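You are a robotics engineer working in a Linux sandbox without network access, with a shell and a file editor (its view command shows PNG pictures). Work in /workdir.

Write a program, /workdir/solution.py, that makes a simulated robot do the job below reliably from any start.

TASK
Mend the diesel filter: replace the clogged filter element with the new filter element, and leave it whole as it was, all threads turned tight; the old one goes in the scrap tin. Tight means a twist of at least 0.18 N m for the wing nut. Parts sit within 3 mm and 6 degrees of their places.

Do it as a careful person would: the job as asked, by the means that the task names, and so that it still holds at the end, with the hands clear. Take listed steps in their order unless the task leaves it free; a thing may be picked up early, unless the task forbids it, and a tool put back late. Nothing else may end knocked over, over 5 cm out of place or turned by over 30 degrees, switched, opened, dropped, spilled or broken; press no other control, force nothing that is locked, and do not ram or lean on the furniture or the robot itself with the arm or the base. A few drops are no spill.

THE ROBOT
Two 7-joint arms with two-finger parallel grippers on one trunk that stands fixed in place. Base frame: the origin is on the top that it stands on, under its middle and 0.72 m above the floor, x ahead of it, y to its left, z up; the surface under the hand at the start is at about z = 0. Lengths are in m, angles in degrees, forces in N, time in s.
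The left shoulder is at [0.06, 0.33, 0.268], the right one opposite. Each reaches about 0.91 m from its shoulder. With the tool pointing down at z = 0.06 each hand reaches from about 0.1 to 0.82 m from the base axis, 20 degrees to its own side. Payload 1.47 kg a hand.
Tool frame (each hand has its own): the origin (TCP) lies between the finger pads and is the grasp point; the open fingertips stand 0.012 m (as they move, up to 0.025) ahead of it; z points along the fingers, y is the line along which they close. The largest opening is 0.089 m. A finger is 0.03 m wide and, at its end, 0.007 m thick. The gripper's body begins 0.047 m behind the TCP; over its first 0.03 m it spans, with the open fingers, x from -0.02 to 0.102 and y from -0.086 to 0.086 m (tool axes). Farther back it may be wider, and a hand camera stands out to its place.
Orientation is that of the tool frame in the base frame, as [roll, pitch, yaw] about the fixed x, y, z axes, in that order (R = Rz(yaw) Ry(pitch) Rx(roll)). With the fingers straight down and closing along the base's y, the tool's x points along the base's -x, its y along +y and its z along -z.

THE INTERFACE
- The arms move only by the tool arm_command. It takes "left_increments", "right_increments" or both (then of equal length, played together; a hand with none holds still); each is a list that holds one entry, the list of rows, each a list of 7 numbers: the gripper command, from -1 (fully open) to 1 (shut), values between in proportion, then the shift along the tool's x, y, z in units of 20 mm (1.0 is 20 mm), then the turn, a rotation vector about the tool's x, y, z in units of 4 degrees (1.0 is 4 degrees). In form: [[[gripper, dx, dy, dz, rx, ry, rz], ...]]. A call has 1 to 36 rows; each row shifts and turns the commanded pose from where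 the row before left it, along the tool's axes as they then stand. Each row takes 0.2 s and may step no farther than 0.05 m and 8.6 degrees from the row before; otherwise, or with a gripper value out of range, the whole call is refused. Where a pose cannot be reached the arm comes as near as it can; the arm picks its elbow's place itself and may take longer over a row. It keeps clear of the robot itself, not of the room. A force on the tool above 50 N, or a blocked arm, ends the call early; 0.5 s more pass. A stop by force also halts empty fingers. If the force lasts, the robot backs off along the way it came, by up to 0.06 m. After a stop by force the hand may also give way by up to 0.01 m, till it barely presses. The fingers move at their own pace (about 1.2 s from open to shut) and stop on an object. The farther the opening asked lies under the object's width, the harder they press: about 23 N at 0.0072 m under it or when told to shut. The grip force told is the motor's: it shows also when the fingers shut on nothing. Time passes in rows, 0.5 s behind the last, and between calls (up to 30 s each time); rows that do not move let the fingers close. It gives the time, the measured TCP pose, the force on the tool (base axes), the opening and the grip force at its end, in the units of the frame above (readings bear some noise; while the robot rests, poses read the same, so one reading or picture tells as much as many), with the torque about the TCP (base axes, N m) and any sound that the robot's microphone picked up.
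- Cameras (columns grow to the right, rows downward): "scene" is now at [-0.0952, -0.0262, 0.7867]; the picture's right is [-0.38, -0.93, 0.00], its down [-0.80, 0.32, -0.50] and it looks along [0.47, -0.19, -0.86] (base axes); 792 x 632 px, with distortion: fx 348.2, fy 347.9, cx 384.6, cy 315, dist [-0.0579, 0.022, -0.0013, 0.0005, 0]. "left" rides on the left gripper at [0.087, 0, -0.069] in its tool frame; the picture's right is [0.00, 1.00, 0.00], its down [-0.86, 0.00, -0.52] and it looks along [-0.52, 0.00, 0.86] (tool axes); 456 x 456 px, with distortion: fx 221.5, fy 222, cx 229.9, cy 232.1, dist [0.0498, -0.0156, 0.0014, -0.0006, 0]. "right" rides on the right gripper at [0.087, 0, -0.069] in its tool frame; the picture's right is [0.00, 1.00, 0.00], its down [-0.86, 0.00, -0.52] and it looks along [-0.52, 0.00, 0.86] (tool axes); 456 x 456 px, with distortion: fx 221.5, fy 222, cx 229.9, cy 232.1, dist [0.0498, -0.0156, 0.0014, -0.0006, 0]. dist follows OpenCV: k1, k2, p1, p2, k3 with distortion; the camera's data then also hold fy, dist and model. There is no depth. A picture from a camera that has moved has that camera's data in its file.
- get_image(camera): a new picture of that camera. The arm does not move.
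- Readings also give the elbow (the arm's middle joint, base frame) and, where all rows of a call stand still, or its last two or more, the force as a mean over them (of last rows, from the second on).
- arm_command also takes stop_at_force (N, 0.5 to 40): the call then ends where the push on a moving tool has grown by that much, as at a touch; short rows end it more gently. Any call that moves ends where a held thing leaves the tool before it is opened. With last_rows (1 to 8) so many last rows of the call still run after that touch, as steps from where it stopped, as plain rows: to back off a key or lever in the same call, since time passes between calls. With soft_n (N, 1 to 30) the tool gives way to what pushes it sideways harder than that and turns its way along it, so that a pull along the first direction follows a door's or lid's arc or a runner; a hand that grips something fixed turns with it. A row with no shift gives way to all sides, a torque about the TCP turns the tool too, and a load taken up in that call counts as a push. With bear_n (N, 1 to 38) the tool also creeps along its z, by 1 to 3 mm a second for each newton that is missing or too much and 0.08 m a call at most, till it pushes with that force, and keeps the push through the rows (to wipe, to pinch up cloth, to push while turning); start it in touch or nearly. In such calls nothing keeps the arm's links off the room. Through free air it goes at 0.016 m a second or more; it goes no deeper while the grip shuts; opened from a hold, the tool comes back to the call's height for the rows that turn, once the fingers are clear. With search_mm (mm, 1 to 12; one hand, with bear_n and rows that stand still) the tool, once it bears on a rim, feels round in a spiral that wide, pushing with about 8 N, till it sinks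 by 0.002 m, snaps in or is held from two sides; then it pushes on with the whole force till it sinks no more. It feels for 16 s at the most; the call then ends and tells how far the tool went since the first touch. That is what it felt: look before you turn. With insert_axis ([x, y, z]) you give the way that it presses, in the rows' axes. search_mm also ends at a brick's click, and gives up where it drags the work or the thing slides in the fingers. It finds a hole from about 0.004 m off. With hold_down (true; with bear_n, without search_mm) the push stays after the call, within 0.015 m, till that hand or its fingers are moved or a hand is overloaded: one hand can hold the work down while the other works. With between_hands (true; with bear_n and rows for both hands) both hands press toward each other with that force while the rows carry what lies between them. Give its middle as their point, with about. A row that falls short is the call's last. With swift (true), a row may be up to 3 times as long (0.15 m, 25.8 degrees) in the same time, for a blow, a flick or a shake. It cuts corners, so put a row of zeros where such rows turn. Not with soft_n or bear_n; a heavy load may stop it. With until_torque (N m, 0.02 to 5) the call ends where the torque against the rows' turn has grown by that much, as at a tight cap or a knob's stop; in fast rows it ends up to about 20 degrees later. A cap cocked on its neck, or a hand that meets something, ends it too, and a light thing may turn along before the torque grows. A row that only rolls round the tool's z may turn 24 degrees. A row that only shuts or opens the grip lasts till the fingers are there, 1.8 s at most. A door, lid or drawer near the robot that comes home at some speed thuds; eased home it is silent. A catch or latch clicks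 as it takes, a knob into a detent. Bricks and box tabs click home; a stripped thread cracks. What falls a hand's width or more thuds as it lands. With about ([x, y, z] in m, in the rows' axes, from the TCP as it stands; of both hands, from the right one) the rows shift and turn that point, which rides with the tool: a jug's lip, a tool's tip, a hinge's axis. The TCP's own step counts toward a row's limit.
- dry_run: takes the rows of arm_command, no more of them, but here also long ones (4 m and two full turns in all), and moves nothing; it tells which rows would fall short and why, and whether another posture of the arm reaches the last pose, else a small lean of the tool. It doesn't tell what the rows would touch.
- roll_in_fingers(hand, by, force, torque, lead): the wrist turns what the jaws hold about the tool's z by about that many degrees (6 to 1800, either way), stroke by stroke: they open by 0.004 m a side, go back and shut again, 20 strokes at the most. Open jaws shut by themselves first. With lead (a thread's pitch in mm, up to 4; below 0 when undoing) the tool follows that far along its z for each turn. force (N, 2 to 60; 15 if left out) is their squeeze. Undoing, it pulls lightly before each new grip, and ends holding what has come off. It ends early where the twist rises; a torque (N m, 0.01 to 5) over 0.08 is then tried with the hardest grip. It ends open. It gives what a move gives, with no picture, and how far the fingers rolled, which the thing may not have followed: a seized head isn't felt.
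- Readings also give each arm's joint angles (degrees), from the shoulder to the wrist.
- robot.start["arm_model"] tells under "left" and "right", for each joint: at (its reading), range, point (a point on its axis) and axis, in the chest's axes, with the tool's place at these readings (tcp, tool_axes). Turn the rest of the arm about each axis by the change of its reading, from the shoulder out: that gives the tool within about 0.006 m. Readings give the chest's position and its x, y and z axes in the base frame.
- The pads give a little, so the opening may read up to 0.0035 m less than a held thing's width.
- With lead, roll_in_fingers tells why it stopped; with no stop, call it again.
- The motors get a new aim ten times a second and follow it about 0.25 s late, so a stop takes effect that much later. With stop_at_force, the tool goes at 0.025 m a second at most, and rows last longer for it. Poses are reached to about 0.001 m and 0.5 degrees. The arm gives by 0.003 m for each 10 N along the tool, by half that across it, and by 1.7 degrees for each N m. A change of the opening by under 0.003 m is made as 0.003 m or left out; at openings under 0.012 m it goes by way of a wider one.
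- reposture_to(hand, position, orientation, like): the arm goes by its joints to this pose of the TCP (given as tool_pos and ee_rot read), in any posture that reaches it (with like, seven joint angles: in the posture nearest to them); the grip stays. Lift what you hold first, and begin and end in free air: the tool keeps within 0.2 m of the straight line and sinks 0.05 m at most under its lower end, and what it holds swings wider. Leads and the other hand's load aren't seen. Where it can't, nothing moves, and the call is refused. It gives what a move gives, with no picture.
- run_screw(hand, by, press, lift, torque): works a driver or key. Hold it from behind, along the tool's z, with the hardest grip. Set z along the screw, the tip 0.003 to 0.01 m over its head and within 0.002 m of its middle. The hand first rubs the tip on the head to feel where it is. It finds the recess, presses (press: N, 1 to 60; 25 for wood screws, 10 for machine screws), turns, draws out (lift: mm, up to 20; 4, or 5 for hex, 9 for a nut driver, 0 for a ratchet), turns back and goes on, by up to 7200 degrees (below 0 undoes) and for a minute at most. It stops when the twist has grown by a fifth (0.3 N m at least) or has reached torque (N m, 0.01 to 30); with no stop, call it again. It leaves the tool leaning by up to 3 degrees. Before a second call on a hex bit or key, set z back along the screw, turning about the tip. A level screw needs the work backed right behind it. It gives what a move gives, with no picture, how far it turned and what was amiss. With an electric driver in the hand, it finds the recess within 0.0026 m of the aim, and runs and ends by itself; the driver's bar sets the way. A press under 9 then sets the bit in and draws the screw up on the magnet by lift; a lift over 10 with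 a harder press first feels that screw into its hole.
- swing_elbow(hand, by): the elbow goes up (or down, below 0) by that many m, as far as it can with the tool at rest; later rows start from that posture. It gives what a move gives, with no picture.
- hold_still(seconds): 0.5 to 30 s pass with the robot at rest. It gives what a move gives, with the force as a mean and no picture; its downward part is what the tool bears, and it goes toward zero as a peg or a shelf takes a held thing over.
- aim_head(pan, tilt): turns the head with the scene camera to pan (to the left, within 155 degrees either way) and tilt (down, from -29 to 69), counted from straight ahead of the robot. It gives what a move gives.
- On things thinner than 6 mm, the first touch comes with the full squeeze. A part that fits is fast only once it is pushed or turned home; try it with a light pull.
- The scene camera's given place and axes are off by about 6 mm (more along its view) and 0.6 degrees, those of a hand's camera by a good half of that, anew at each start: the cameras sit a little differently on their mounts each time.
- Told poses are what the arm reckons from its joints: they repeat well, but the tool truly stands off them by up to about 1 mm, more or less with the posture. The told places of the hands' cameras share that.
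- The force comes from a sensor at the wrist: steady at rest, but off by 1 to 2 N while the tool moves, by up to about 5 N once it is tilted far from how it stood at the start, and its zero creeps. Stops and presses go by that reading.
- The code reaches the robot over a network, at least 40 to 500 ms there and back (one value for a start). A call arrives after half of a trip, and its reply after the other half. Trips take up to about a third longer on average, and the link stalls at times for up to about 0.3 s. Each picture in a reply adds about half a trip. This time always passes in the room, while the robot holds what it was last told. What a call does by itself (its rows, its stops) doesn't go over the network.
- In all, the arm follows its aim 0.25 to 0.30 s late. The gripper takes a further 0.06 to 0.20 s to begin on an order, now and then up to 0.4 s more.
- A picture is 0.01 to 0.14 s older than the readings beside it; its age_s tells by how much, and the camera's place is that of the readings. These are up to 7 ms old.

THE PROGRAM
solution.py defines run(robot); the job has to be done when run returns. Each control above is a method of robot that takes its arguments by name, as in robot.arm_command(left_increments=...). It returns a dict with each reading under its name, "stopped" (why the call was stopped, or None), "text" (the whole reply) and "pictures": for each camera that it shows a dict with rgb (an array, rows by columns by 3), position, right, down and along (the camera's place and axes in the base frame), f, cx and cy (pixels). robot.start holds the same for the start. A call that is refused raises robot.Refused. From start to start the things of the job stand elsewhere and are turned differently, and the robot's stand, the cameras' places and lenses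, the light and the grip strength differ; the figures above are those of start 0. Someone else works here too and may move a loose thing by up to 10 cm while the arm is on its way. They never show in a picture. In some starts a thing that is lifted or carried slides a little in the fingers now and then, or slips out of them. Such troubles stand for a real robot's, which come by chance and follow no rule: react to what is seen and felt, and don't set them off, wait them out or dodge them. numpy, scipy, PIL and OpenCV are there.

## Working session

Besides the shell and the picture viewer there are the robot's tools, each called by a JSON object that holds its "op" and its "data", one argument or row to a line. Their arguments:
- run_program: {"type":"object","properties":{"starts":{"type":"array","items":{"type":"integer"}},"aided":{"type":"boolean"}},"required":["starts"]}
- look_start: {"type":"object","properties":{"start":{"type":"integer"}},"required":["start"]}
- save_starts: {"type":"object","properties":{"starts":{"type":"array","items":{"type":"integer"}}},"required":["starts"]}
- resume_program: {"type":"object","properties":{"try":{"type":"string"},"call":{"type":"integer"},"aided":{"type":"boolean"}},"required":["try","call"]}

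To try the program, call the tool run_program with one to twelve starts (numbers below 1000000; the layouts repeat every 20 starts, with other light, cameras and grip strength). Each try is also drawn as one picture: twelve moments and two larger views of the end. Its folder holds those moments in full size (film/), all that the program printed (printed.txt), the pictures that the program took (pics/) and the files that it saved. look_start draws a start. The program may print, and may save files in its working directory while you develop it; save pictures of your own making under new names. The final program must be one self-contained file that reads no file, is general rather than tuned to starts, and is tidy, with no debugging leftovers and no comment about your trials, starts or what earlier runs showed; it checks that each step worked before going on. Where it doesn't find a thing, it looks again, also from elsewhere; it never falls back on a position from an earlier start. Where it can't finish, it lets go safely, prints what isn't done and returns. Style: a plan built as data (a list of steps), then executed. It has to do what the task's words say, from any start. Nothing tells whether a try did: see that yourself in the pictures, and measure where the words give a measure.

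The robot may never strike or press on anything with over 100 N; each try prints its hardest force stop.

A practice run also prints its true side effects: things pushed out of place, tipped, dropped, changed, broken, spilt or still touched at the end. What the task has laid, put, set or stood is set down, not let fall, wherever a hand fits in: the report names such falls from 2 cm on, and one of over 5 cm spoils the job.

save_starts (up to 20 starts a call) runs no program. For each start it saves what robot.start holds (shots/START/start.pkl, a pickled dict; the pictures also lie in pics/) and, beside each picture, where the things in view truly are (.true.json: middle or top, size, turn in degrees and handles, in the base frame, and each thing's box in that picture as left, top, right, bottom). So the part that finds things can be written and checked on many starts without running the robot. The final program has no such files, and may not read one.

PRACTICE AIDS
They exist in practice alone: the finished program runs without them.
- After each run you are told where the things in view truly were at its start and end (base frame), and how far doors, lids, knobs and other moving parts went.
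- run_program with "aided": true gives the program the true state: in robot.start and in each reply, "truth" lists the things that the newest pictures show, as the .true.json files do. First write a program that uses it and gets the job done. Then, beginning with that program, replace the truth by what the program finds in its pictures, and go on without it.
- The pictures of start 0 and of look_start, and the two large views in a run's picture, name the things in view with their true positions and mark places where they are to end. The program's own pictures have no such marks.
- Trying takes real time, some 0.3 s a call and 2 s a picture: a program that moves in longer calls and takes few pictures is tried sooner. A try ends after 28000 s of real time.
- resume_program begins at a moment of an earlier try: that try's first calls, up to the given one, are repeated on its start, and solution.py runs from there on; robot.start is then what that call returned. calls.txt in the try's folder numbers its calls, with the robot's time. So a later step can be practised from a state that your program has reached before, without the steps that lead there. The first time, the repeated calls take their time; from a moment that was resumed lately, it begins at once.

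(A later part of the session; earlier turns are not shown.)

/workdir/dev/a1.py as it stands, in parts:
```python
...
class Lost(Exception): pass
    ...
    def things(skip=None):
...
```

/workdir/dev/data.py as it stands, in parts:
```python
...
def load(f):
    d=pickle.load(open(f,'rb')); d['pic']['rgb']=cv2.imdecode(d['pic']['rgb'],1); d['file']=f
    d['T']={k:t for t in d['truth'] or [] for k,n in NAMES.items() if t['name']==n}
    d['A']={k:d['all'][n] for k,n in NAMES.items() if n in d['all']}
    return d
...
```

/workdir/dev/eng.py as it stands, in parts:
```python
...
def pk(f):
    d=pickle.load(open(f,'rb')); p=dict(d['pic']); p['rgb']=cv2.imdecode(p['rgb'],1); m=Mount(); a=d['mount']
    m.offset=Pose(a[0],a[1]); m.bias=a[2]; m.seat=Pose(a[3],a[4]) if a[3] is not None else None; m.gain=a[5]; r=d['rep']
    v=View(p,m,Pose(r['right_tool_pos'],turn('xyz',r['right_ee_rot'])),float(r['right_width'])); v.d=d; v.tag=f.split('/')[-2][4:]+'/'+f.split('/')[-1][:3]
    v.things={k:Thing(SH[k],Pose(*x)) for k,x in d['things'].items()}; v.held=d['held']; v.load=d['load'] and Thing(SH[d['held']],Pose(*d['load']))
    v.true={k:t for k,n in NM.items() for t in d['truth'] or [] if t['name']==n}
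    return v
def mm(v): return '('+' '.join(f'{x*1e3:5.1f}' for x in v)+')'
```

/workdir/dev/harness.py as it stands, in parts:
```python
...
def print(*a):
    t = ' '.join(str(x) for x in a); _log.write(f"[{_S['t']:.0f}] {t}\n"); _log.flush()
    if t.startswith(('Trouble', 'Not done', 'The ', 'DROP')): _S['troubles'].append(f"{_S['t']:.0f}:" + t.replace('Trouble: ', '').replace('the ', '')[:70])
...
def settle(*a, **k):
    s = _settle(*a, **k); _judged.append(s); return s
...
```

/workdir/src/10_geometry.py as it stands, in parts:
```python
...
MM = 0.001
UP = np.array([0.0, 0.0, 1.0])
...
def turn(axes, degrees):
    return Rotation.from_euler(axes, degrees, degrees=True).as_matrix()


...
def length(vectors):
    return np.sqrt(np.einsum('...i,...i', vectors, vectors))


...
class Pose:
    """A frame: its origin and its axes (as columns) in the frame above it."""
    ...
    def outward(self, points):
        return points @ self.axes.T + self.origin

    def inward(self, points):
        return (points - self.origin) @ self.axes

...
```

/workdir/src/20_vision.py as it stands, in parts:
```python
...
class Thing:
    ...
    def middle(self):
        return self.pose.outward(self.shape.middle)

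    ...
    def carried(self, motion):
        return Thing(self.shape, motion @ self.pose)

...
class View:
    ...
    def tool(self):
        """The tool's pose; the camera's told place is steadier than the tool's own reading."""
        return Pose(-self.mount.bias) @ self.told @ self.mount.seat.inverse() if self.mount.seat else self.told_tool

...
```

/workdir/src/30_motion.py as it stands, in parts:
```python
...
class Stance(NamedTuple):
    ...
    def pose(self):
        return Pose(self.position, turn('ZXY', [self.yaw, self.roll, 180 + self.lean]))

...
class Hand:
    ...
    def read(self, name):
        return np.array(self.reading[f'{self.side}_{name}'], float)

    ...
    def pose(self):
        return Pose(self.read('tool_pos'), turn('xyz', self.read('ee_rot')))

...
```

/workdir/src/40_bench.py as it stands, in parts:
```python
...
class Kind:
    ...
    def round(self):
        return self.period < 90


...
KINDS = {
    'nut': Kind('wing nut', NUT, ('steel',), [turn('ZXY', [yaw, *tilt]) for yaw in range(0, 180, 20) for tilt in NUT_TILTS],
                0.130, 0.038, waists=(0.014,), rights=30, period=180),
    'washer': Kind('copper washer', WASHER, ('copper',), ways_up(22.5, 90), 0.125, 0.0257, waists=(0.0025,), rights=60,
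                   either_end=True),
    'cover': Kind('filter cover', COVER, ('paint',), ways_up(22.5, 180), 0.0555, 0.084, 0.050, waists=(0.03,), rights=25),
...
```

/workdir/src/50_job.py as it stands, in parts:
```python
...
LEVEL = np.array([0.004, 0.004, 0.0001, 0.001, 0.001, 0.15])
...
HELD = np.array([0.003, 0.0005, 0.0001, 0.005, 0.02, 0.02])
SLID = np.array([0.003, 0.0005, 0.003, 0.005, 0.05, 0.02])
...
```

```bash
cd /workdir && cat > /tmp/k1.py <<'E'
import re,glob,numpy as np,sys
np.set_printoptions(precision=2,suppress=True)
R=[];F=[]
for f in sorted(glob.glob(f'/workdir/runs/{sys.argv[1]}_*/log.txt')):
    for l in open(f):
        m=re.search(r'reckon \((.*?)\) \[(.*?)\]',l)
        if m: R.append([float(x) for x in (m[1]+' '+m[2]).split()])
        m=re.search(r'felt (\S+) \((.*?)\) \[(.*?)\]',l)
        if m: F.append([float(x) for x in (m[1]+' '+m[2]+' '+m[3]).split()])
R=np.array(R);F=np.array(F);print(len(R),R.mean(0),R.std(0),np.percentile(abs(R),99,axis=0))
G=F[abs(F[:,0])<0.05];print(len(G),G.mean(0),G.std(0))
E
python3 /tmp/k1.py 015; grep -c "slide_on False" runs/015_*/log.txt | tr '\n' ' '; grep -h line_up runs/015_*/log.txt | cut -c1-200 | head -70
```

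```text
1774 [-0.  0. -0. -0.  0.  0.] [0.39 0.4  0.41 0.13 0.13 0.14] [1.  1.  1.1 0.3 0.3 0.4]
144 [ 0.    0.02 -0.03 -0.12 -0.04 -0.   -0.  ] [0.   0.38 0.39 0.36 0.13 0.12 0.14]
runs/015_start103/log.txt:0 runs/015_start104/log.txt:0 runs/015_start105/log.txt:1 runs/015_start106/log.txt:0 runs/015_start107/log.txt:0 runs/015_start108/log.txt:2 runs/015_start109/log.txt:0 runs/015_start110/log.txt:2 runs/015_start111/log.txt:0 runs/015_start112/log.txt:0 runs/015_start113/log.txt:0 runs/015_start138/log.txt:0 [702]   line_up p60 (0.0 0.0) load (-0.8 0.5 74.9) firm/slid e 0.68 0.70 slid-firm (0.5 -0.0 -0.3) tilt 1 true off stud (-2.0 0.0) aim-meas (0.2 -0.7 0.0)
[741]   line_up p64 (0.0 0.0) load (-0.4 0.2 29.0) firm/slid e 0.77 0.77 slid-firm (-0.4 -0.1 0.5) tilt 0 true off stud (0.0 0.0) aim-meas (-0.4 -0.4 0.2)
[777]   line_up p68 (0.0 0.0) load (0.5 0.4 84.0) firm/slid e 0.62 0.62 slid-firm (0.0 -0.0 -0.1) tilt 1 true off stud (0.0 -1.0) aim-meas (0.1 -0.5 0.2)
[813]   line_up p72 (0.0 0.0) load (0.0 0.3 25.7) firm/slid e 0.86 0.86 slid-firm (0.8 -0.0 -0.9) tilt 1 true off stud (0.0 -1.0) aim-meas (-0.2 0.0 -0.5)
[846]   line_up p76 (0.0 0.0) load (-0.2 0.3 38.0) firm/slid e 0.53 0.53 slid-firm (0.1 0.0 -0.1) tilt 2 true off stud (0.0 -1.0) aim-meas (-0.6 -0.3 0.0)
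[571]   line_up p53 (0.0 0.0) load (-1.0 0.2 75.0) firm/slid e 0.73 0.72 slid-firm (-0.0 0.0 0.1) tilt 1 true off stud (-2.0 -1.0) aim-meas (0.0 0.0 0.1)
[612]   line_up p57 (0.0 0.0) load (1.7 -0.1 27.2) firm/slid e 0.75 0.78 slid-firm (-1.7 -0.1 1.8) tilt 0 true off stud (1.0 -1.0) aim-meas (-0.1 0.0 -0.5)
[643]   line_up p61 (0.0 0.0) load (0.5 -0.1 84.1) firm/slid e 0.60 0.62 slid-firm (0.4 0.0 -0.7) tilt 0 true off stud (0.0 -1.0) aim-meas (-0.3 -0.2 0.8)
[673]   line_up p65 (0.0 0.0) load (0.3 -0.0 25.7) firm/slid e 0.83 0.84 slid-firm (0.6 0.0 -0.7) tilt 1 true off stud (-1.0 0.0) aim-meas (0.6 -0.5 0.1)
[700]   line_up p69 (0.0 0.0) load (-0.1 0.1 38.0) firm/slid e 0.62 0.64 slid-firm (0.7 -0.0 -0.8) tilt 2 true off stud (0.0 -1.0) aim-meas (0.0 0.0 0.3)
[437]   line_up p42 (0.0 0.0) load (-1.5 -0.2 74.8) firm/slid e 0.71 0.74 slid-firm (-2.3 0.1 1.4) tilt 0 true off stud (-3.0 0.0) aim-meas (0.2 -0.2 -0.2)
[452]   line_up p43 (1.1 0.0) load (-2.6 -0.2 74.7) firm/slid e 0.71 0.75 slid-firm (-2.1 -0.1 1.2) tilt 1 true off stud (-2.0 0.0) aim-meas (0.5 0.0 -0.5)
[486]   line_up p47 (0.0 0.0) load (0.6 -0.1 29.0) firm/slid e 0.76 0.77 slid-firm (-0.5 0.1 0.6) tilt 1 true off stud (-1.0 -1.0) aim-meas (0.2 0.3 -0.3)
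[517]   line_up p51 (0.0 0.0) load (0.5 -0.1 83.9) firm/slid e 0.61 0.60 slid-firm (-0.1 -0.0 0.2) tilt 0 true off stud (-1.0 -1.0) aim-meas (0.8 0.4 0.1)
[548]   line_up p55 (0.0 0.0) load (0.5 -0.1 25.7) firm/slid e 0.87 0.87 slid-firm (0.2 0.0 -0.2) tilt 2 true off stud (-1.0 0.0) aim-meas (0.3 -0.9 -0.1)
[582]   line_up p59 (0.0 0.0) load (-0.0 -0.1 38.0) firm/slid e 0.62 0.66 slid-firm (0.2 -0.0 -0.3) tilt 2 true off stud (0.0 -1.0) aim-meas (0.3 0.7 0.0)
[496]   line_up p40 (0.0 0.0) load (1.4 0.3 74.9) firm/slid e 0.69 0.71 slid-firm (-0.3 0.0 0.4) tilt 0 true off stud (1.0 0.0) aim-meas (-0.2 -0.3 1.0)
[534]   line_up p44 (0.0 0.0) load (0.5 -0.1 29.0) firm/slid e 0.75 0.75 slid-firm (0.0 0.0 -0.0) tilt 1 true off stud (0.0 0.0) aim-meas (-0.4 -0.5 -0.4)
[570]   line_up p48 (0.0 0.0) load (0.2 0.2 84.0) firm/slid e 0.63 0.63 slid-firm (-0.1 0.0 0.2) tilt 1 true off stud (0.0 0.0) aim-meas (0.2 -0.6 -0.1)
[605]   line_up p52 (0.0 0.0) load (-0.4 0.2 25.7) firm/slid e 0.86 0.85 slid-firm (0.7 0.0 -0.8) tilt 1 true off stud (-1.0 0.0) aim-meas (0.3 0.0 -0.2)
[643]   line_up p56 (0.0 0.0) load (-0.9 0.2 38.0) firm/slid e 0.49 0.49 slid-firm (-1.5 -0.0 1.7) tilt 1 true off stud (-1.0 -1.0) aim-meas (0.1 0.5 -0.1)
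[436]   line_up p38 (0.0 0.0) load (-1.6 0.2 74.9) firm/slid e 0.69 0.70 slid-firm (-0.0 -0.0 0.1) tilt 2 true off stud (-2.0 0.0) aim-meas (-0.3 0.2 -0.2)
[475]   line_up p42 (0.0 0.0) load (-0.8 -0.1 28.9) firm/slid e 0.73 0.72 slid-firm (-0.2 -0.0 0.3) tilt 1 true off stud (0.0 0.0) aim-meas (-0.6 0.4 0.2)
[507]   line_up p46 (0.0 0.0) load (0.3 0.2 84.0) firm/slid e 0.59 0.59 slid-firm (-0.1 0.0 0.1) tilt 1 true off stud (0.0 0.0) aim-meas (-0.2 -0.1 0.2)
[540]   line_up p50 (0.0 0.0) load (-0.1 0.1 25.7) firm/slid e 0.84 0.84 slid-firm (0.5 0.0 -0.6) tilt 1 true off stud (-1.0 1.0) aim-meas (0.2 -0.9 -0.6)
[575]   line_up p54 (0.0 0.0) load (0.1 -0.0 38.0) firm/slid e 0.52 0.53 slid-firm (-1.0 -0.0 1.4) tilt 2 true off stud (0.0 0.0) aim-meas (0.2 0.0 0.1)
[467]   line_up p38 (0.0 0.0) load (-0.6 0.1 75.1) firm/slid e 0.68 0.72 slid-firm (0.5 -0.1 -0.7) tilt 1 true off stud (-1.0 1.0) aim-meas (-0.5 0.0 0.1)
[505]   line_up p42 (0.0 0.0) load (-0.5 0.0 29.1) firm/slid e 0.77 0.77 slid-firm (0.3 0.0 -0.3) tilt 1 true off stud (0.0 1.0) aim-meas (0.2 -0.8 -0.8)
[541]   line_up p46 (0.0 0.0) load (1.0 0.0 84.0) firm/slid e 0.61 0.61 slid-firm (0.0 -0.0 -0.1) tilt 1 true off stud (0.0 0.0) aim-meas (0.4 0.3 0.3)
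[578]   line_up p50 (0.0 0.0) load (0.8 0.0 25.7) firm/slid e 0.85 0.85 slid-firm (0.1 -0.0 -0.1) tilt 0 true off stud (0.0 1.0) aim-meas (-0.1 0.0 0.5)
[585]   line_up p51 (1.1 0.0) load (0.8 0.0 25.7) firm/slid e 0.87 0.87 slid-firm (0.0 0.0 -0.0) tilt 0 true off stud (1.0 1.0) aim-meas (-0.1 0.0 0.2)
[592]   line_up p52 (-1.1 0.0) load (0.8 0.0 25.7) firm/slid e 0.87 0.86 slid-firm (0.8 0.0 -0.9) tilt 1 true off stud (-1.0 0.0) aim-meas (-0.3 0.0 -0.3)
[628]   line_up p56 (0.0 0.0) load (-0.3 -0.0 38.0) firm/slid e 0.51 0.53 slid-firm (-1.0 -0.0 1.2) tilt 1 true off stud (-1.0 0.0) aim-meas (-0.2 0.7 0.0)
[613]   line_up p64 (0.0 0.0) load (-0.8 0.1 75.0) firm/slid e 0.69 0.71 slid-firm (-1.5 0.0 0.8) tilt 0 true off stud (-1.0 1.0) aim-meas (-0.1 -0.7 -0.3)
[696]   line_up p76 (0.0 0.0) load (0.1 -0.1 29.0) firm/slid e 0.77 0.79 slid-firm (0.5 -0.0 -0.5) tilt 1 true off stud (0.0 0.0) aim-meas (0.5 -0.3 0.7)
[726]   line_up p80 (0.0 0.0) load (-0.2 -0.0 83.8) firm/slid e 0.63 0.64 slid-firm (-0.4 -0.0 0.7) tilt 1 true off stud (1.0 0.0) aim-meas (-1.0 0.4 0.5)
[757]   line_up p84 (0.0 0.0) load (-0.8 -0.1 25.7) firm/slid e 0.87 0.87 slid-firm (0.0 0.0 -0.0) tilt 1 true off stud (0.0 0.0) aim-meas (-0.2 -0.1 0.0)
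[784]   line_up p88 (0.0 0.0) load (0.1 -0.1 38.0) firm/slid e 0.52 0.53 slid-firm (-0.0 0.0 0.2) tilt 2 true off stud (0.0 1.0) aim-meas (0.3 -0.4 0.3)
[408]   line_up p35 (0.0 0.0) load (-0.7 -0.1 75.2) firm/slid e 0.66 0.69 slid-firm (0.7 0.0 -0.6) tilt 1 true off stud (-1.0 -1.0) aim-meas (0.1 0.1 -0.5)
[447]   line_up p39 (0.0 0.0) load (0.8 -0.0 29.0) firm/slid e 0.76 0.78 slid-firm (-0.3 -0.0 0.4) tilt 0 true off stud (1.0 0.0) aim-meas (-0.1 0.3 0.1)
[486]   line_up p42 (0.0 0.0) load (1.3 -0.1 29.1) firm/slid e 0.72 0.77 slid-firm (1.4 -0.1 -1.7) tilt 0 true off stud (2.0 -1.0) aim-meas (-0.4 0.4 0.6)
[492]   line_up p43 (1.1 0.0) load (-0.3 -0.2 31.0) firm/slid e 0.74 0.79 slid-firm (1.5 -0.1 -1.9) tilt 0 true off stud (2.0 1.0) aim-meas (-0.7 -0.6 -0.4)
[499]   line_up p44 (-1.1 0.0) load (-0.4 -0.2 31.0) firm/slid e 0.78 0.78 slid-firm (-0.2 0.0 0.3) tilt 0 true off stud (-1.0 0.0) aim-meas (0.3 0.1 0.0)
[529]   line_up p48 (0.0 0.0) load (0.8 0.1 84.1) firm/slid e 0.63 0.64 slid-firm (0.3 0.0 -0.6) tilt 1 true off stud (0.0 0.0) aim-meas (-0.7 -0.1 0.6)
[560]   line_up p52 (0.0 0.0) load (0.8 -0.1 25.8) firm/slid e 0.83 0.84 slid-firm (1.3 -0.0 -1.5) tilt 0 true off stud (0.0 0.0) aim-meas (0.1 -0.6 -0.2)
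[592]   line_up p56 (0.0 0.0) load (-0.2 -0.1 38.0) firm/slid e 0.59 0.60 slid-firm (-0.9 -0.0 1.0) tilt 1 true off stud (-1.0 0.0) aim-meas (0.1 -0.1 0.0)
[519]   line_up p49 (0.0 0.0) load (-0.5 0.2 75.0) firm/slid e 0.68 0.68 slid-firm (0.3 0.0 -0.2) tilt 1 true off stud (0.0 1.0) aim-meas (-0.3 -0.2 0.2)
[558]   line_up p53 (0.0 0.0) load (0.5 0.0 26.4) firm/slid e 0.71 0.77 slid-firm (-2.1 0.0 2.5) tilt 0 true off stud (0.0 0.0) aim-meas (0.7 0.2 -0.3)
[590]   line_up p57 (0.0 0.0) load (-0.1 -0.0 84.0) firm/slid e 0.64 0.64 slid-firm (-0.1 -0.0 0.2) tilt 1 true off stud (0.0 0.0) aim-meas (-0.6 0.3 -0.2)
[622]   line_up p61 (0.0 0.0) load (-0.9 0.0 25.7) firm/slid e 0.84 0.85 slid-firm (0.4 -0.0 -0.5) tilt 1 true off stud (-1.0 1.0) aim-meas (0.0 -0.2 -0.5)
[657]   line_up p65 (0.0 0.0) load (0.1 -0.1 38.0) firm/slid e 0.53 0.54 slid-firm (-0.7 -0.0 0.9) tilt 1 true off stud (-1.0 0.0) aim-meas (0.4 0.5 -0.3)
[470]   line_up p46 (0.0 0.0) load (-2.5 -0.1 75.0) firm/slid e 0.69 0.67 slid-firm (-0.2 0.0 0.2) tilt 1 true off stud (-2.0 0.0) aim-meas (-0.1 -0.2 0.4)
[507]   line_up p50 (0.0 0.0) load (-0.6 0.0 29.0) firm/slid e 0.72 0.73 slid-firm (-0.7 -0.1 0.8) tilt 1 true off stud (0.0 0.0) aim-meas (-0.5 -0.3 0.0)
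[538]   line_up p54 (0.0 0.0) load (0.4 -0.1 84.1) firm/slid e 0.60 0.60 slid-firm (0.1 0.0 -0.2) tilt 1 true off stud (0.0 0.0) aim-meas (-0.2 -0.3 0.2)
[570]   line_up p58 (0.0 0.0) load (0.2 -0.0 25.8) firm/slid e 0.83 0.85 slid-firm (1.0 0.0 -1.1) tilt 0 true off stud (0.0 1.0) aim-meas (0.1 -0.8 -0.3)
[603]   line_up p62 (0.0 0.0) load (-0.1 0.1 38.0) firm/slid e 0.57 0.58 slid-firm (0.4 0.0 -0.4) tilt 2 true off stud (1.0 0.0) aim-meas (-0.8 0.5 0.1)
[437]   line_up p34 (0.0 0.0) load (1.0 0.2 75.1) firm/slid e 0.68 0.67 slid-firm (1.4 -0.1 -0.7) tilt 2 true off stud (-1.0 -1.0) aim-meas (0.0 0.1 -0.5)
[476]   line_up p38 (0.0 0.0) load (-1.2 -0.1 29.0) firm/slid e 0.75 0.74 slid-firm (-0.2 0.0 0.2) tilt 1 true off stud (-1.0 0.0) aim-meas (0.2 -0.6 0.0)
[512]   line_up p42 (0.0 0.0) load (0.9 -0.2 84.1) firm/slid e 0.58 0.58 slid-firm (0.3 0.0 -0.6) tilt 1 true off stud (0.0 -1.0) aim-meas (0.0 0.4 -0.4)
[548]   line_up p46 (0.0 0.0) load (-0.1 -0.1 25.7) firm/slid e 0.85 0.87 slid-firm (1.7 0.0 -1.7) tilt 2 true off stud (-1.0 -1.0) aim-meas (0.3 0.4 0.5)
[585]   line_up p50 (0.0 0.0) load (-0.8 -0.2 38.0) firm/slid e 0.58 0.56 slid-firm (0.5 0.0 -0.5) tilt 2 true off stud (0.0 -1.0) aim-meas (-0.6 0.4 0.3)
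```

```bash
cd /workdir && cat > /tmp/h2.py <<'E'
exec(open('/workdir/dev/eng.py').read())
D=[]
for f in G('015_*/*.pk'):
    d=pickle.load(open(f,'rb'))
    if d['mount'][3] is None: continue
    v=pk(f); D.append(np.r_[(v.tool.origin-v.told_tool.origin)*1e3, Rotation.from_matrix(v.tool.axes@v.told_tool.axes.T).as_rotvec(degrees=True)])
    if v.held and 'fit' in f and v.held in v.true:
        k=KINDS[v.held]; t=v.tool.inward(np.array(v.true[v.held]['centre']))+k.shape.middle-k.hold*UP
        if length(t)>1.5*MM: print(v.tag,v.held,'true in hand',mm(t),'tilt',v.true[v.held]['tilt'],'believed',mm(v.load.pose.origin-k.hold*UP))
D=np.array(D); print(D.mean(0),D.std(0))
E
python3 /tmp/h2.py; grep -v "reckon\|dry " runs/015_start110/log.txt | sed -n '/STEP fit_plate/,/STEP fit_cover/p' | cut -c1-210;  grep -v "reckon\|dry " runs/015_start109/log.txt | sed -n '/^\[310\]/,/^\[440\]/p' | cut -c1-210 | head -30
```

```text
start103/060 new true in hand (  1.6   0.4  -0.1) tilt 180 believed (  0.0  -0.0  -0.0)
start105/047 plate true in hand (  1.9  -0.6   0.7) tilt 0 believed ( -0.0  -0.0   0.0)
start105/055 washer true in hand (  1.9  -0.1   0.1) tilt 0 believed ( -0.0   0.0  -0.0)
start106/044 plate true in hand (  1.1  -0.4   1.0) tilt 0 believed ( -0.1  -0.0   0.0)
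start108/038 new true in hand (  2.3   0.1   0.6) tilt 0 believed ( -0.0   0.0   0.0)
start108/050 washer true in hand (  2.1   0.4   0.4) tilt 0 believed ( -0.0   0.0  -0.0)
start108/051 washer true in hand (  2.6   0.2  -0.1) tilt 0 believed (  0.8   0.0  -0.0)
start108/052 washer true in hand (  2.3   0.1   0.9) tilt 0 believed (  0.8   0.0  -0.0)
start108/056 nut true in hand (  2.0  -0.2   0.2) tilt 0 believed (  0.0   0.0  -0.0)
start110/042 plate true in hand ( -1.1  -0.0   2.9) tilt 0 believed (  0.5  -0.0  -0.0)
start110/043 plate true in hand ( -1.4  -1.1   2.7) tilt 0 believed (  1.3  -0.1   0.1)
start110/044 plate true in hand ( -1.3  -0.6   3.0) tilt 0 believed ( -0.3  -0.2   2.0)
start138/034 new true in hand (  1.6   0.5   0.9) tilt 0 believed ( -0.0  -0.0   0.1)
[-0.03578398 -0.01541229  0.05889621  0.02291895  0.00049463  0.00570562] [0.32705511 0.31188477 0.32623442 0.07082023 0.05643144 0.05811859]
[425] STEP fit_plate call 238 cpu 63
[425]  grasp plate (452.7 24.0 44.0) y-90 l0 w36
[432]   sighted p37 True plate e=0.76 c=0.50 x=515 at (452.6 23.8 22.0) tilt 0 | true d=(-0.4 0.8 -0.0) tilt 0
[436]     felt 0.0 (-0.2 -0.4 0.3) [ 0.1  0.2 -0.2] [-0.3  0.2 -0.2]
[436]   sighted p38 True plate e=0.70 c=0.19 x=478 at (452.3 23.8 22.0) tilt 0 | true d=(-0.7 0.8 -0.0) tilt 0
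[438]   grasped plate (452.6 23.8 44.0) y-90 l0 w0 w 0.02
[445]   sighted p39 True body e=0.79 c=-0.32 x=1278 at (349.6 90.3 84.0) tilt 0 | true d=(-0.4 0.3 -0.0) tilt 0
[447]   line_up p39 (0.0 0.0) load (0.8 -0.0 29.0) firm/slid e 0.76 0.78 slid-firm (-0.3 -0.0 0.4) tilt 0 true off stud (1.0 0.0) aim-meas (-0.1 0.3 0.1)
[453]   #254 stopped in row 26 (right hand): TOUCH [0.3504, 0.0903, 0.1347] [-0.5, 0.1, 0.3] w 0.02
[459]   sighted p40 True plate e=0.83 c=0.87 x=387 at (349.0 90.1 114.5) tilt 1 | true d=(-2.0 0.1 2.5) tilt 0
[459] Trouble: the pressure plate does not sit right
[466]   REPOSTURE [-92.2   6.9 145.8 103.2  -4.   82.5 -35.7]
[470]  grasp plate (348.6 90.2 136.5) y0 l0 w36
[474]   sighted p41 True body e=0.79 c=-0.45 x=1372 at (349.4 90.2 84.0) tilt 0 | true d=(-0.6 0.2 -0.0) tilt 0
[474]   sighted p41 True plate e=0.82 c=0.86 x=402 at (348.7 90.0 114.5) tilt 1 | true d=(-2.3 -0.0 2.5) tilt 0
[479]     felt -0.0 (0.3 0.1 0.1) [-0.   -0.1  -0.11] [-0.5  0.2 -0.1]
[481]   grasped plate (349.3 90.2 136.5) y0 l0 w0 w 0.02
[484]   sighted p42 True body e=0.78 c=-0.31 x=1280 at (349.5 90.3 84.0) tilt 0 | true d=(-0.5 0.3 -0.0) tilt 0
[486]   line_up p42 (0.0 0.0) load (1.3 -0.1 29.1) firm/slid e 0.72 0.77 slid-firm (1.4 -0.1 -1.7) tilt 0 true off stud (2.0 -1.0) aim-meas (-0.4 0.4 0.6)
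[489]   #276 stopped in row 9 (right hand): TOUCH [0.3502, 0.0908, 0.1823] [-1.3, 0.1, 0.0] w 0.02
[489]   slide_on False
[489]   sighted p43 True body e=0.79 c=-0.32 x=1263 at (349.4 90.5 84.0) tilt 0 | true d=(-0.6 0.5 -0.0) tilt 0
[492]   line_up p43 (1.1 0.0) load (-0.3 -0.2 31.0) firm/slid e 0.74 0.79 slid-firm (1.5 -0.1 -1.9) tilt 0 true off stud (2.0 1.0) aim-meas (-0.7 -0.6 -0.4)
[495]   #280 stopped in row 13 (right hand): TOUCH [0.3496, 0.0913, 0.182] [-0.8, -0.2, 0.2] w 0.02
[495]   slide_on False
[497]   sighted p44 True body e=0.79 c=-0.35 x=1254 at (349.5 90.3 84.0) tilt 0 | true d=(-0.5 0.3 -0.0) tilt 0
[499]   line_up p44 (-1.1 0.0) load (-0.4 -0.2 31.0) firm/slid e 0.78 0.78 slid-firm (-0.2 0.0 0.3) tilt 0 true off stud (-1.0 0.0) aim-meas (0.3 0.1 0.0)
[505]   #285 stopped in row 27 (right hand): TOUCH [0.348, 0.0909, 0.1365] [0.1, 0.1, 0.5] w 0.02
[510]   sighted p45 True plate e=0.84 c=0.91 x=377 at (348.9 90.4 111.7) tilt 1 | true d=(-0.1 0.4 -0.3) tilt 0
[510]   slide_on True
[510] STEP fit_cover call 291 cpu 70
[310]     felt 0.0 (-1.6 -1.8 0.2) [ 0.1  0.5 -0. ] [-2.6 -2.9  0.4]
[310] Trouble: the wing nut is stuck
[318]   REPOSTURE [ 47.3 -11.9  -1.4 109.6  -0.2  82.2 -44. ]
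[333]   places nut ['(349.5 42.4)', '(848.0 -586.0)', '(804.0 -566.0)', '(748.0 -540.0)'] [0.348, 0.04, 0.164]
[346]   inspect p35 False (349.5 42.4 153.0) nut e=0.65 c=0.00 x=46 at (368.8 40.0 112.2) tilt 38 | true d=(20.8 -0.0 -51.8) tilt 0
[346]   inspect p35 False (848.0 -586.0 18.6) nut e=0.65 c=0.00 x=46 at (368.8 40.0 112.2) tilt 38 | true d=(20.8 -0.0 -51.8) tilt 0
[346]   inspect p35 False (804.0 -566.0 18.6) nut e=0.65 c=0.00 x=46 at (368.8 40.0 112.2) tilt 38 | true d=(20.8 -0.0 -51.8) tilt 0
[346]   inspect p35 False (748.0 -540.0 18.6) nut e=0.65 c=0.00 x=46 at (368.8 40.0 112.2) tilt 38 | true d=(20.8 -0.0 -51.8) tilt 0
[381]   places nut ['(798.0 -600.0)', '(-12.0 -28.0)', '(-50.0 34.0)'] [0.348, 0.04, 0.164]
[381]   inspect p38 False (798.0 -600.0 18.6) nut e=0.65 c=0.00 x=46 at (368.8 40.0 112.2) tilt 38 | true d=(20.8 -0.0 -51.8) tilt 0
[381]   inspect p38 False (-12.0 -28.0 18.6) nut e=0.65 c=0.00 x=46 at (368.8 40.0 112.2) tilt 38 | true d=(20.8 -0.0 -51.8) tilt 0
[381]   inspect p38 False (-50.0 34.0 18.6) nut e=0.65 c=0.00 x=46 at (368.8 40.0 112.2) tilt 38 | true d=(20.8 -0.0 -51.8) tilt 0
[381] Trouble: the wing nut is not to be found
[402]   places nut ['(349.5 42.4)', '(824.0 -580.0)', '(-24.0 -36.0)', '(680.0 -132.0)'] [0.348, 0.04, 0.164]
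[413]   inspect p45 True (349.5 42.4 153.0) nut e=0.70 c=-0.57 x=1088 at (348.1 41.0 165.0) tilt 1 | true d=(0.1 1.0 1.0) tilt 0
[413]  grasp nut (348.1 41.0 191.3) y-0 l0 w20
[426]   sighted p46 True body e=0.76 c=-0.20 x=738 at (348.6 41.2 84.0) tilt 0 | true d=(0.6 1.2 0.0) tilt 0
[426]   sighted p46 True nut e=0.66 c=-0.52 x=426 at (348.1 40.8 165.0) tilt 0 | true d=(0.1 0.8 1.0) tilt 0
[430]     felt 0.0 (0.3 0.1 -0.5) [ 0.1  -0.2  -0.02] [ 0.4 -0.1 -0.2]
[432]   grasped nut (348.7 41.2 191.3) y-0 l0 w0 w 0.0039
[433]     twist 0 True (0.4 -0.5 0.5) [-0.  -0.3 -0.1] [ 0.6 -1.4  0.8] 0.02 body [0.348, 0.04, 0.084]
[439]   thread False (348.7 41.2 191.3) tare -0.2 pulls [-0.4, -0.3, -0.3, 1.0]
[440]  set_down nut (250.5 39.0 53.0) y0 l0 w20
```

```bash
cd /workdir && cat > /tmp/h3.py <<'E'
exec(open('/workdir/dev/eng.py').read())
SL={'cur':HELD,'tilt0':[0.003,0.0005,0.0001,0.002,0.002,0.02],'x.3':[0.0003,0.0003,0.0001,0.002,0.002,0.02],'x.15':[0.00015,0.0002,0.0001,0.002,0.002,0.02],'none':[1e-6]*6,'slid':SLID}
R={}
for f in G('01[45]_*/*fit*.pk'):
    v=pk(f)
    if not v.held or v.held not in v.true or 'body' not in v.true: continue
    k=KINDS[v.held]; t=v.true[v.held]
    if f.endswith(('110/042_fit_plate.pk','110/043_fit_plate.pk','110/044_fit_plate.pk')): continue
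    nominal=Thing(k.shape,Pose((0,0,k.hold),turn('y',180))).carried(v.tool)
    sb=settle([v.things['body']],('steel',),[v],[x for n,x in v.things.items() if n!='body']+[nominal],LEVEL,0)
    true=np.array(t['centre'])-v.true['body']['centre']
    for n,sl in SL.items():
        s=settle([nominal],k.materials,[v],list(v.things.values()),np.array(sl),1)
        e=s.thing.pose.outward(k.mouth*UP)-sb.thing.middle; e[2]=s.thing.middle[2]-sb.thing.middle[2]
        R.setdefault((v.held,n),[]).append(np.r_[(e-true)*1e3,s.edges])
        if v.tag in('start112/053','start104/057'): print(v.tag,n,mm(e-true),round(s.edges,2))
for key,a in sorted(R.items()): a=np.array(a); print(key,len(a),'mean',a.mean(0).round(2),'rms',np.sqrt((a**2).mean(0))[:3].round(2),'max',abs(a).max(0)[:3].round(1))
E
python3 /tmp/h3.py
```

```text
start104/057 cur (  1.3   0.3  -0.6) 0.73
start104/057 tilt0 (  1.3   0.5  -0.6) 0.69
start104/057 x.3 (  1.3   0.3  -0.6) 0.69
start104/057 x.15 (  1.3   0.3  -0.6) 0.69
start104/057 none (  1.3   0.2  -0.6) 0.69
start104/057 slid ( -0.5   0.2   1.2) 0.78
start112/053 cur (  1.2  -0.9  -0.4) 0.71
start112/053 tilt0 (  1.0  -0.9  -0.5) 0.67
start112/053 x.3 (  0.3  -0.9  -0.4) 0.55
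start112/053 x.15 ( -0.4  -0.8  -0.4) 0.36
start112/053 none ( -0.5  -0.9  -0.5) 0.36
start112/053 slid ( -1.1  -0.8   2.2) 0.77
('cover', 'cur') 17 mean [0.1  0.06 0.02 0.62] rms [0.44 0.53 0.33] max [1.  0.9 0.7]
('cover', 'none') 17 mean [-0.29 -0.04  0.04  0.51] rms [0.77 0.54 0.35] max [1.6 1.  0.7]
('cover', 'slid') 17 mean [ 0.21  0.07 -0.16  0.62] rms [0.58 0.53 0.4 ] max [1.2 0.9 0.8]
('cover', 'tilt0') 17 mean [-0.07  0.05  0.05  0.61] rms [0.43 0.52 0.32] max [1.  0.9 0.6]
('cover', 'x.15') 17 mean [-0.16  0.01  0.06  0.58] rms [0.52 0.53 0.31] max [1.2 0.9 0.6]
('cover', 'x.3') 17 mean [-0.1   0.04  0.05  0.6 ] rms [0.44 0.52 0.33] max [1.1 0.9 0.7]
('new', 'cur') 15 mean [0.99 0.06 0.4  0.68] rms [1.44 0.44 0.56] max [2.6 0.9 0.9]
('new', 'none') 15 mean [ 0.61 -0.05  0.34  0.58] rms [0.86 0.42 0.53] max [1.9 0.9 0.8]
('new', 'slid') 15 mean [0.96 0.09 0.6  0.7 ] rms [1.46 0.45 0.9 ] max [2.8 1.  2.1]
('new', 'tilt0') 15 mean [0.35 0.02 0.42 0.65] rms [0.74 0.4  0.57] max [1.3 0.8 0.9]
('new', 'x.15') 15 mean [0.59 0.   0.35 0.61] rms [0.81 0.4  0.5 ] max [1.8 0.9 0.8]
('new', 'x.3') 15 mean [0.5  0.02 0.35 0.62] rms [0.7  0.4  0.51] max [1.3 0.9 0.8]
('nut', 'cur') 14 mean [ 0.41  0.18 -0.06  0.55] rms [0.58 0.67 0.28] max [1.1 1.3 0.6]
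('nut', 'none') 14 mean [ 0.17  0.14 -0.07  0.46] rms [0.68 0.67 0.28] max [1.3 1.5 0.6]
('nut', 'slid') 14 mean [0.12 0.17 0.46 0.56] rms [0.66 0.65 0.86] max [1.4 1.3 1.6]
('nut', 'tilt0') 14 mean [ 0.31  0.18 -0.06  0.52] rms [0.55 0.66 0.28] max [1.  1.3 0.6]
('nut', 'x.15') 14 mean [ 0.17  0.14 -0.07  0.47] rms [0.66 0.66 0.29] max [1.3 1.4 0.6]
('nut', 'x.3') 14 mean [ 0.18  0.15 -0.06  0.48] rms [0.62 0.66 0.28] max [1.2 1.4 0.6]
('plate', 'cur') 17 mean [ 0.59 -0.03  0.09  0.75] rms [0.83 0.59 0.54] max [1.3 1.2 1.1]
('plate', 'none') 17 mean [ 0.18 -0.02  0.07  0.59] rms [0.7  0.58 0.55] max [1.7 1.1 1.1]
('plate', 'slid') 17 mean [-0.07 -0.03  0.82  0.76] rms [0.48 0.56 1.07] max [1.1 1.  2.2]
('plate', 'tilt0') 17 mean [ 0.46 -0.01  0.1   0.73] rms [0.71 0.59 0.54] max [1.3 1.2 1.1]
('plate', 'x.15') 17 mean [ 0.25 -0.01  0.11  0.68] rms [0.64 0.59 0.5 ] max [1.4 1.2 1. ]
('plate', 'x.3') 17 mean [ 0.37 -0.02  0.1   0.71] rms [0.63 0.59 0.52] max [1.3 1.2 1. ]
('washer', 'cur') 19 mean [0.47 0.1  0.2  0.84] rms [0.6  0.46 0.45] max [1.2 0.9 1.2]
('washer', 'none') 19 mean [0.79 0.05 0.21 0.62] rms [0.98 0.46 0.46] max [1.6 0.8 1.2]
('washer', 'slid') 19 mean [ 1.27  0.11 -0.66  0.84] rms [1.38 0.47 0.88] max [2.1 0.9 1.8]
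('washer', 'tilt0') 19 mean [0.45 0.09 0.2  0.83] rms [0.58 0.46 0.45] max [1.  0.9 1.2]
('washer', 'x.15') 19 mean [0.68 0.07 0.17 0.75] rms [0.81 0.46 0.41] max [1.4 0.9 1.1]
('washer', 'x.3') 19 mean [0.54 0.09 0.19 0.82] rms [0.64 0.46 0.43] max [1.2 0.9 1.2]
```

```bash
cd /workdir && cat > /tmp/t1.py <<'E'
exec(open('/workdir/dev/eng.py').read())
for run in ('015_start105','014_start101'):
  last=None
  for f in G(run+'/*.pk'):
    d=pickle.load(open(f,'rb')); t=d['all'].get('scrap tin')
    if t and (t['centre'],t['yaw'],t['tilt'])!=last: last=(t['centre'],t['yaw'],t['tilt']); print(f[-32:],d['rep']['time_s'],last)
E
python3 /tmp/t1.py;  grep -v "reckon\|dry " runs/015_start105/log.txt | sed -n '/STEP scrap_old/,/STEP fit_new/p' | cut -c1-210
```

```text
/015_start105/000_find_filter.pk 4.0 ([0.19, -0.065, 0.028], 114.0, 9)
ns/015_start105/018_clear_nut.pk 225.0 ([0.165, -0.048, 0.025], 92.0, 9)
ns/015_start105/037_scrap_old.pk 404.7 ([0.165, -0.046, 0.025], 91.0, 9)
r/runs/015_start105/061_check.pk 687.5 ([0.164, -0.046, 0.025], 91.0, 9)
/014_start101/000_find_filter.pk 4.2 ([0.143, -0.044, 0.028], 94.0, 12)
ns/014_start101/019_clear_new.pk 141.2 ([0.142, -0.043, 0.028], 93.0, 12)
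ns/014_start101/023_clear_nut.pk 280.5 ([0.118, -0.042, 0.025], 90.0, 9)
ns/014_start101/041_scrap_old.pk 446.0 ([0.117, -0.042, 0.025], 90.0, 9)
ns/014_start101/042_scrap_old.pk 464.7 ([0.117, -0.041, 0.025], 90.0, 9)
runs/014_start101/064_tighten.pk 665.8 ([0.116, -0.041, 0.025], 90.0, 9)
r/runs/014_start101/065_check.pk 757.5 ([0.114, -0.041, 0.025], 90.0, 9)
[303] STEP scrap_old call 171 cpu 43
[315]   inspect p27 False (188.9 -64.4 29.7) tin e=0.46 c=0.29 x=3064 at (168.0 -53.6 13.8) tilt 4 | true d=(3.0 -5.6 -11.2) tilt 9
[338]   places tin ['(165.1 -49.0)', '(345.1 76.0)', '(175.1 -44.0)'] [0.165, -0.048, 0.025]
[356]   inspect p34 True (165.1 -49.0 25.5) tin e=0.72 c=0.26 x=3014 at (164.8 -47.8 26.3) tilt 7 | true d=(-0.2 0.2 1.3) tilt 9
[356]  grasp old (349.7 90.4 110.1) y0 l0 w68
[366]   sighted p35 True body e=0.73 c=-0.08 x=1412 at (350.0 90.3 84.1) tilt 0 | true d=(0.0 -0.7 0.1) tilt 0
[366]   sighted p35 True old e=0.67 c=0.49 x=424 at (350.4 90.3 70.1) tilt 0 | true d=(0.4 -0.7 0.1) tilt 0
[373]     felt 0.0 (0.1 0.1 -0.3) [ 0.1  -0.   -0.17] [-0.3  0.1  0.2]
[375]   grasped old (350.0 90.3 110.1) y0 l0 w0 w 0.052
[388]   sighted p36 True tin e=0.47 c=0.28 x=873 at (164.4 -48.4 26.3) tilt 0 | true d=(-0.6 -0.4 1.3) tilt 9
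[388]  set_down old (164.7 -48.4 86.8) y-178 l0 w64
[395]   #225 stopped in row 9 (right hand): TOUCH [0.1646, -0.0478, 0.0898] [-0.2, 0.0, 1.7] w 0.052
[395]     felt 15.0 (-0.1 0.4 0.0) [ 0.14 -0.09 -0.13] [-0.2  0.   1.7]
[412]   inspect p39 True (164.4 -48.4 46.8) old e=0.79 c=0.67 x=1294 at (160.0 -48.0 47.5) tilt 9 | true d=(-0.0 0.0 1.5) tilt 9
[412] STEP fit_new call 240 cpu 69
```

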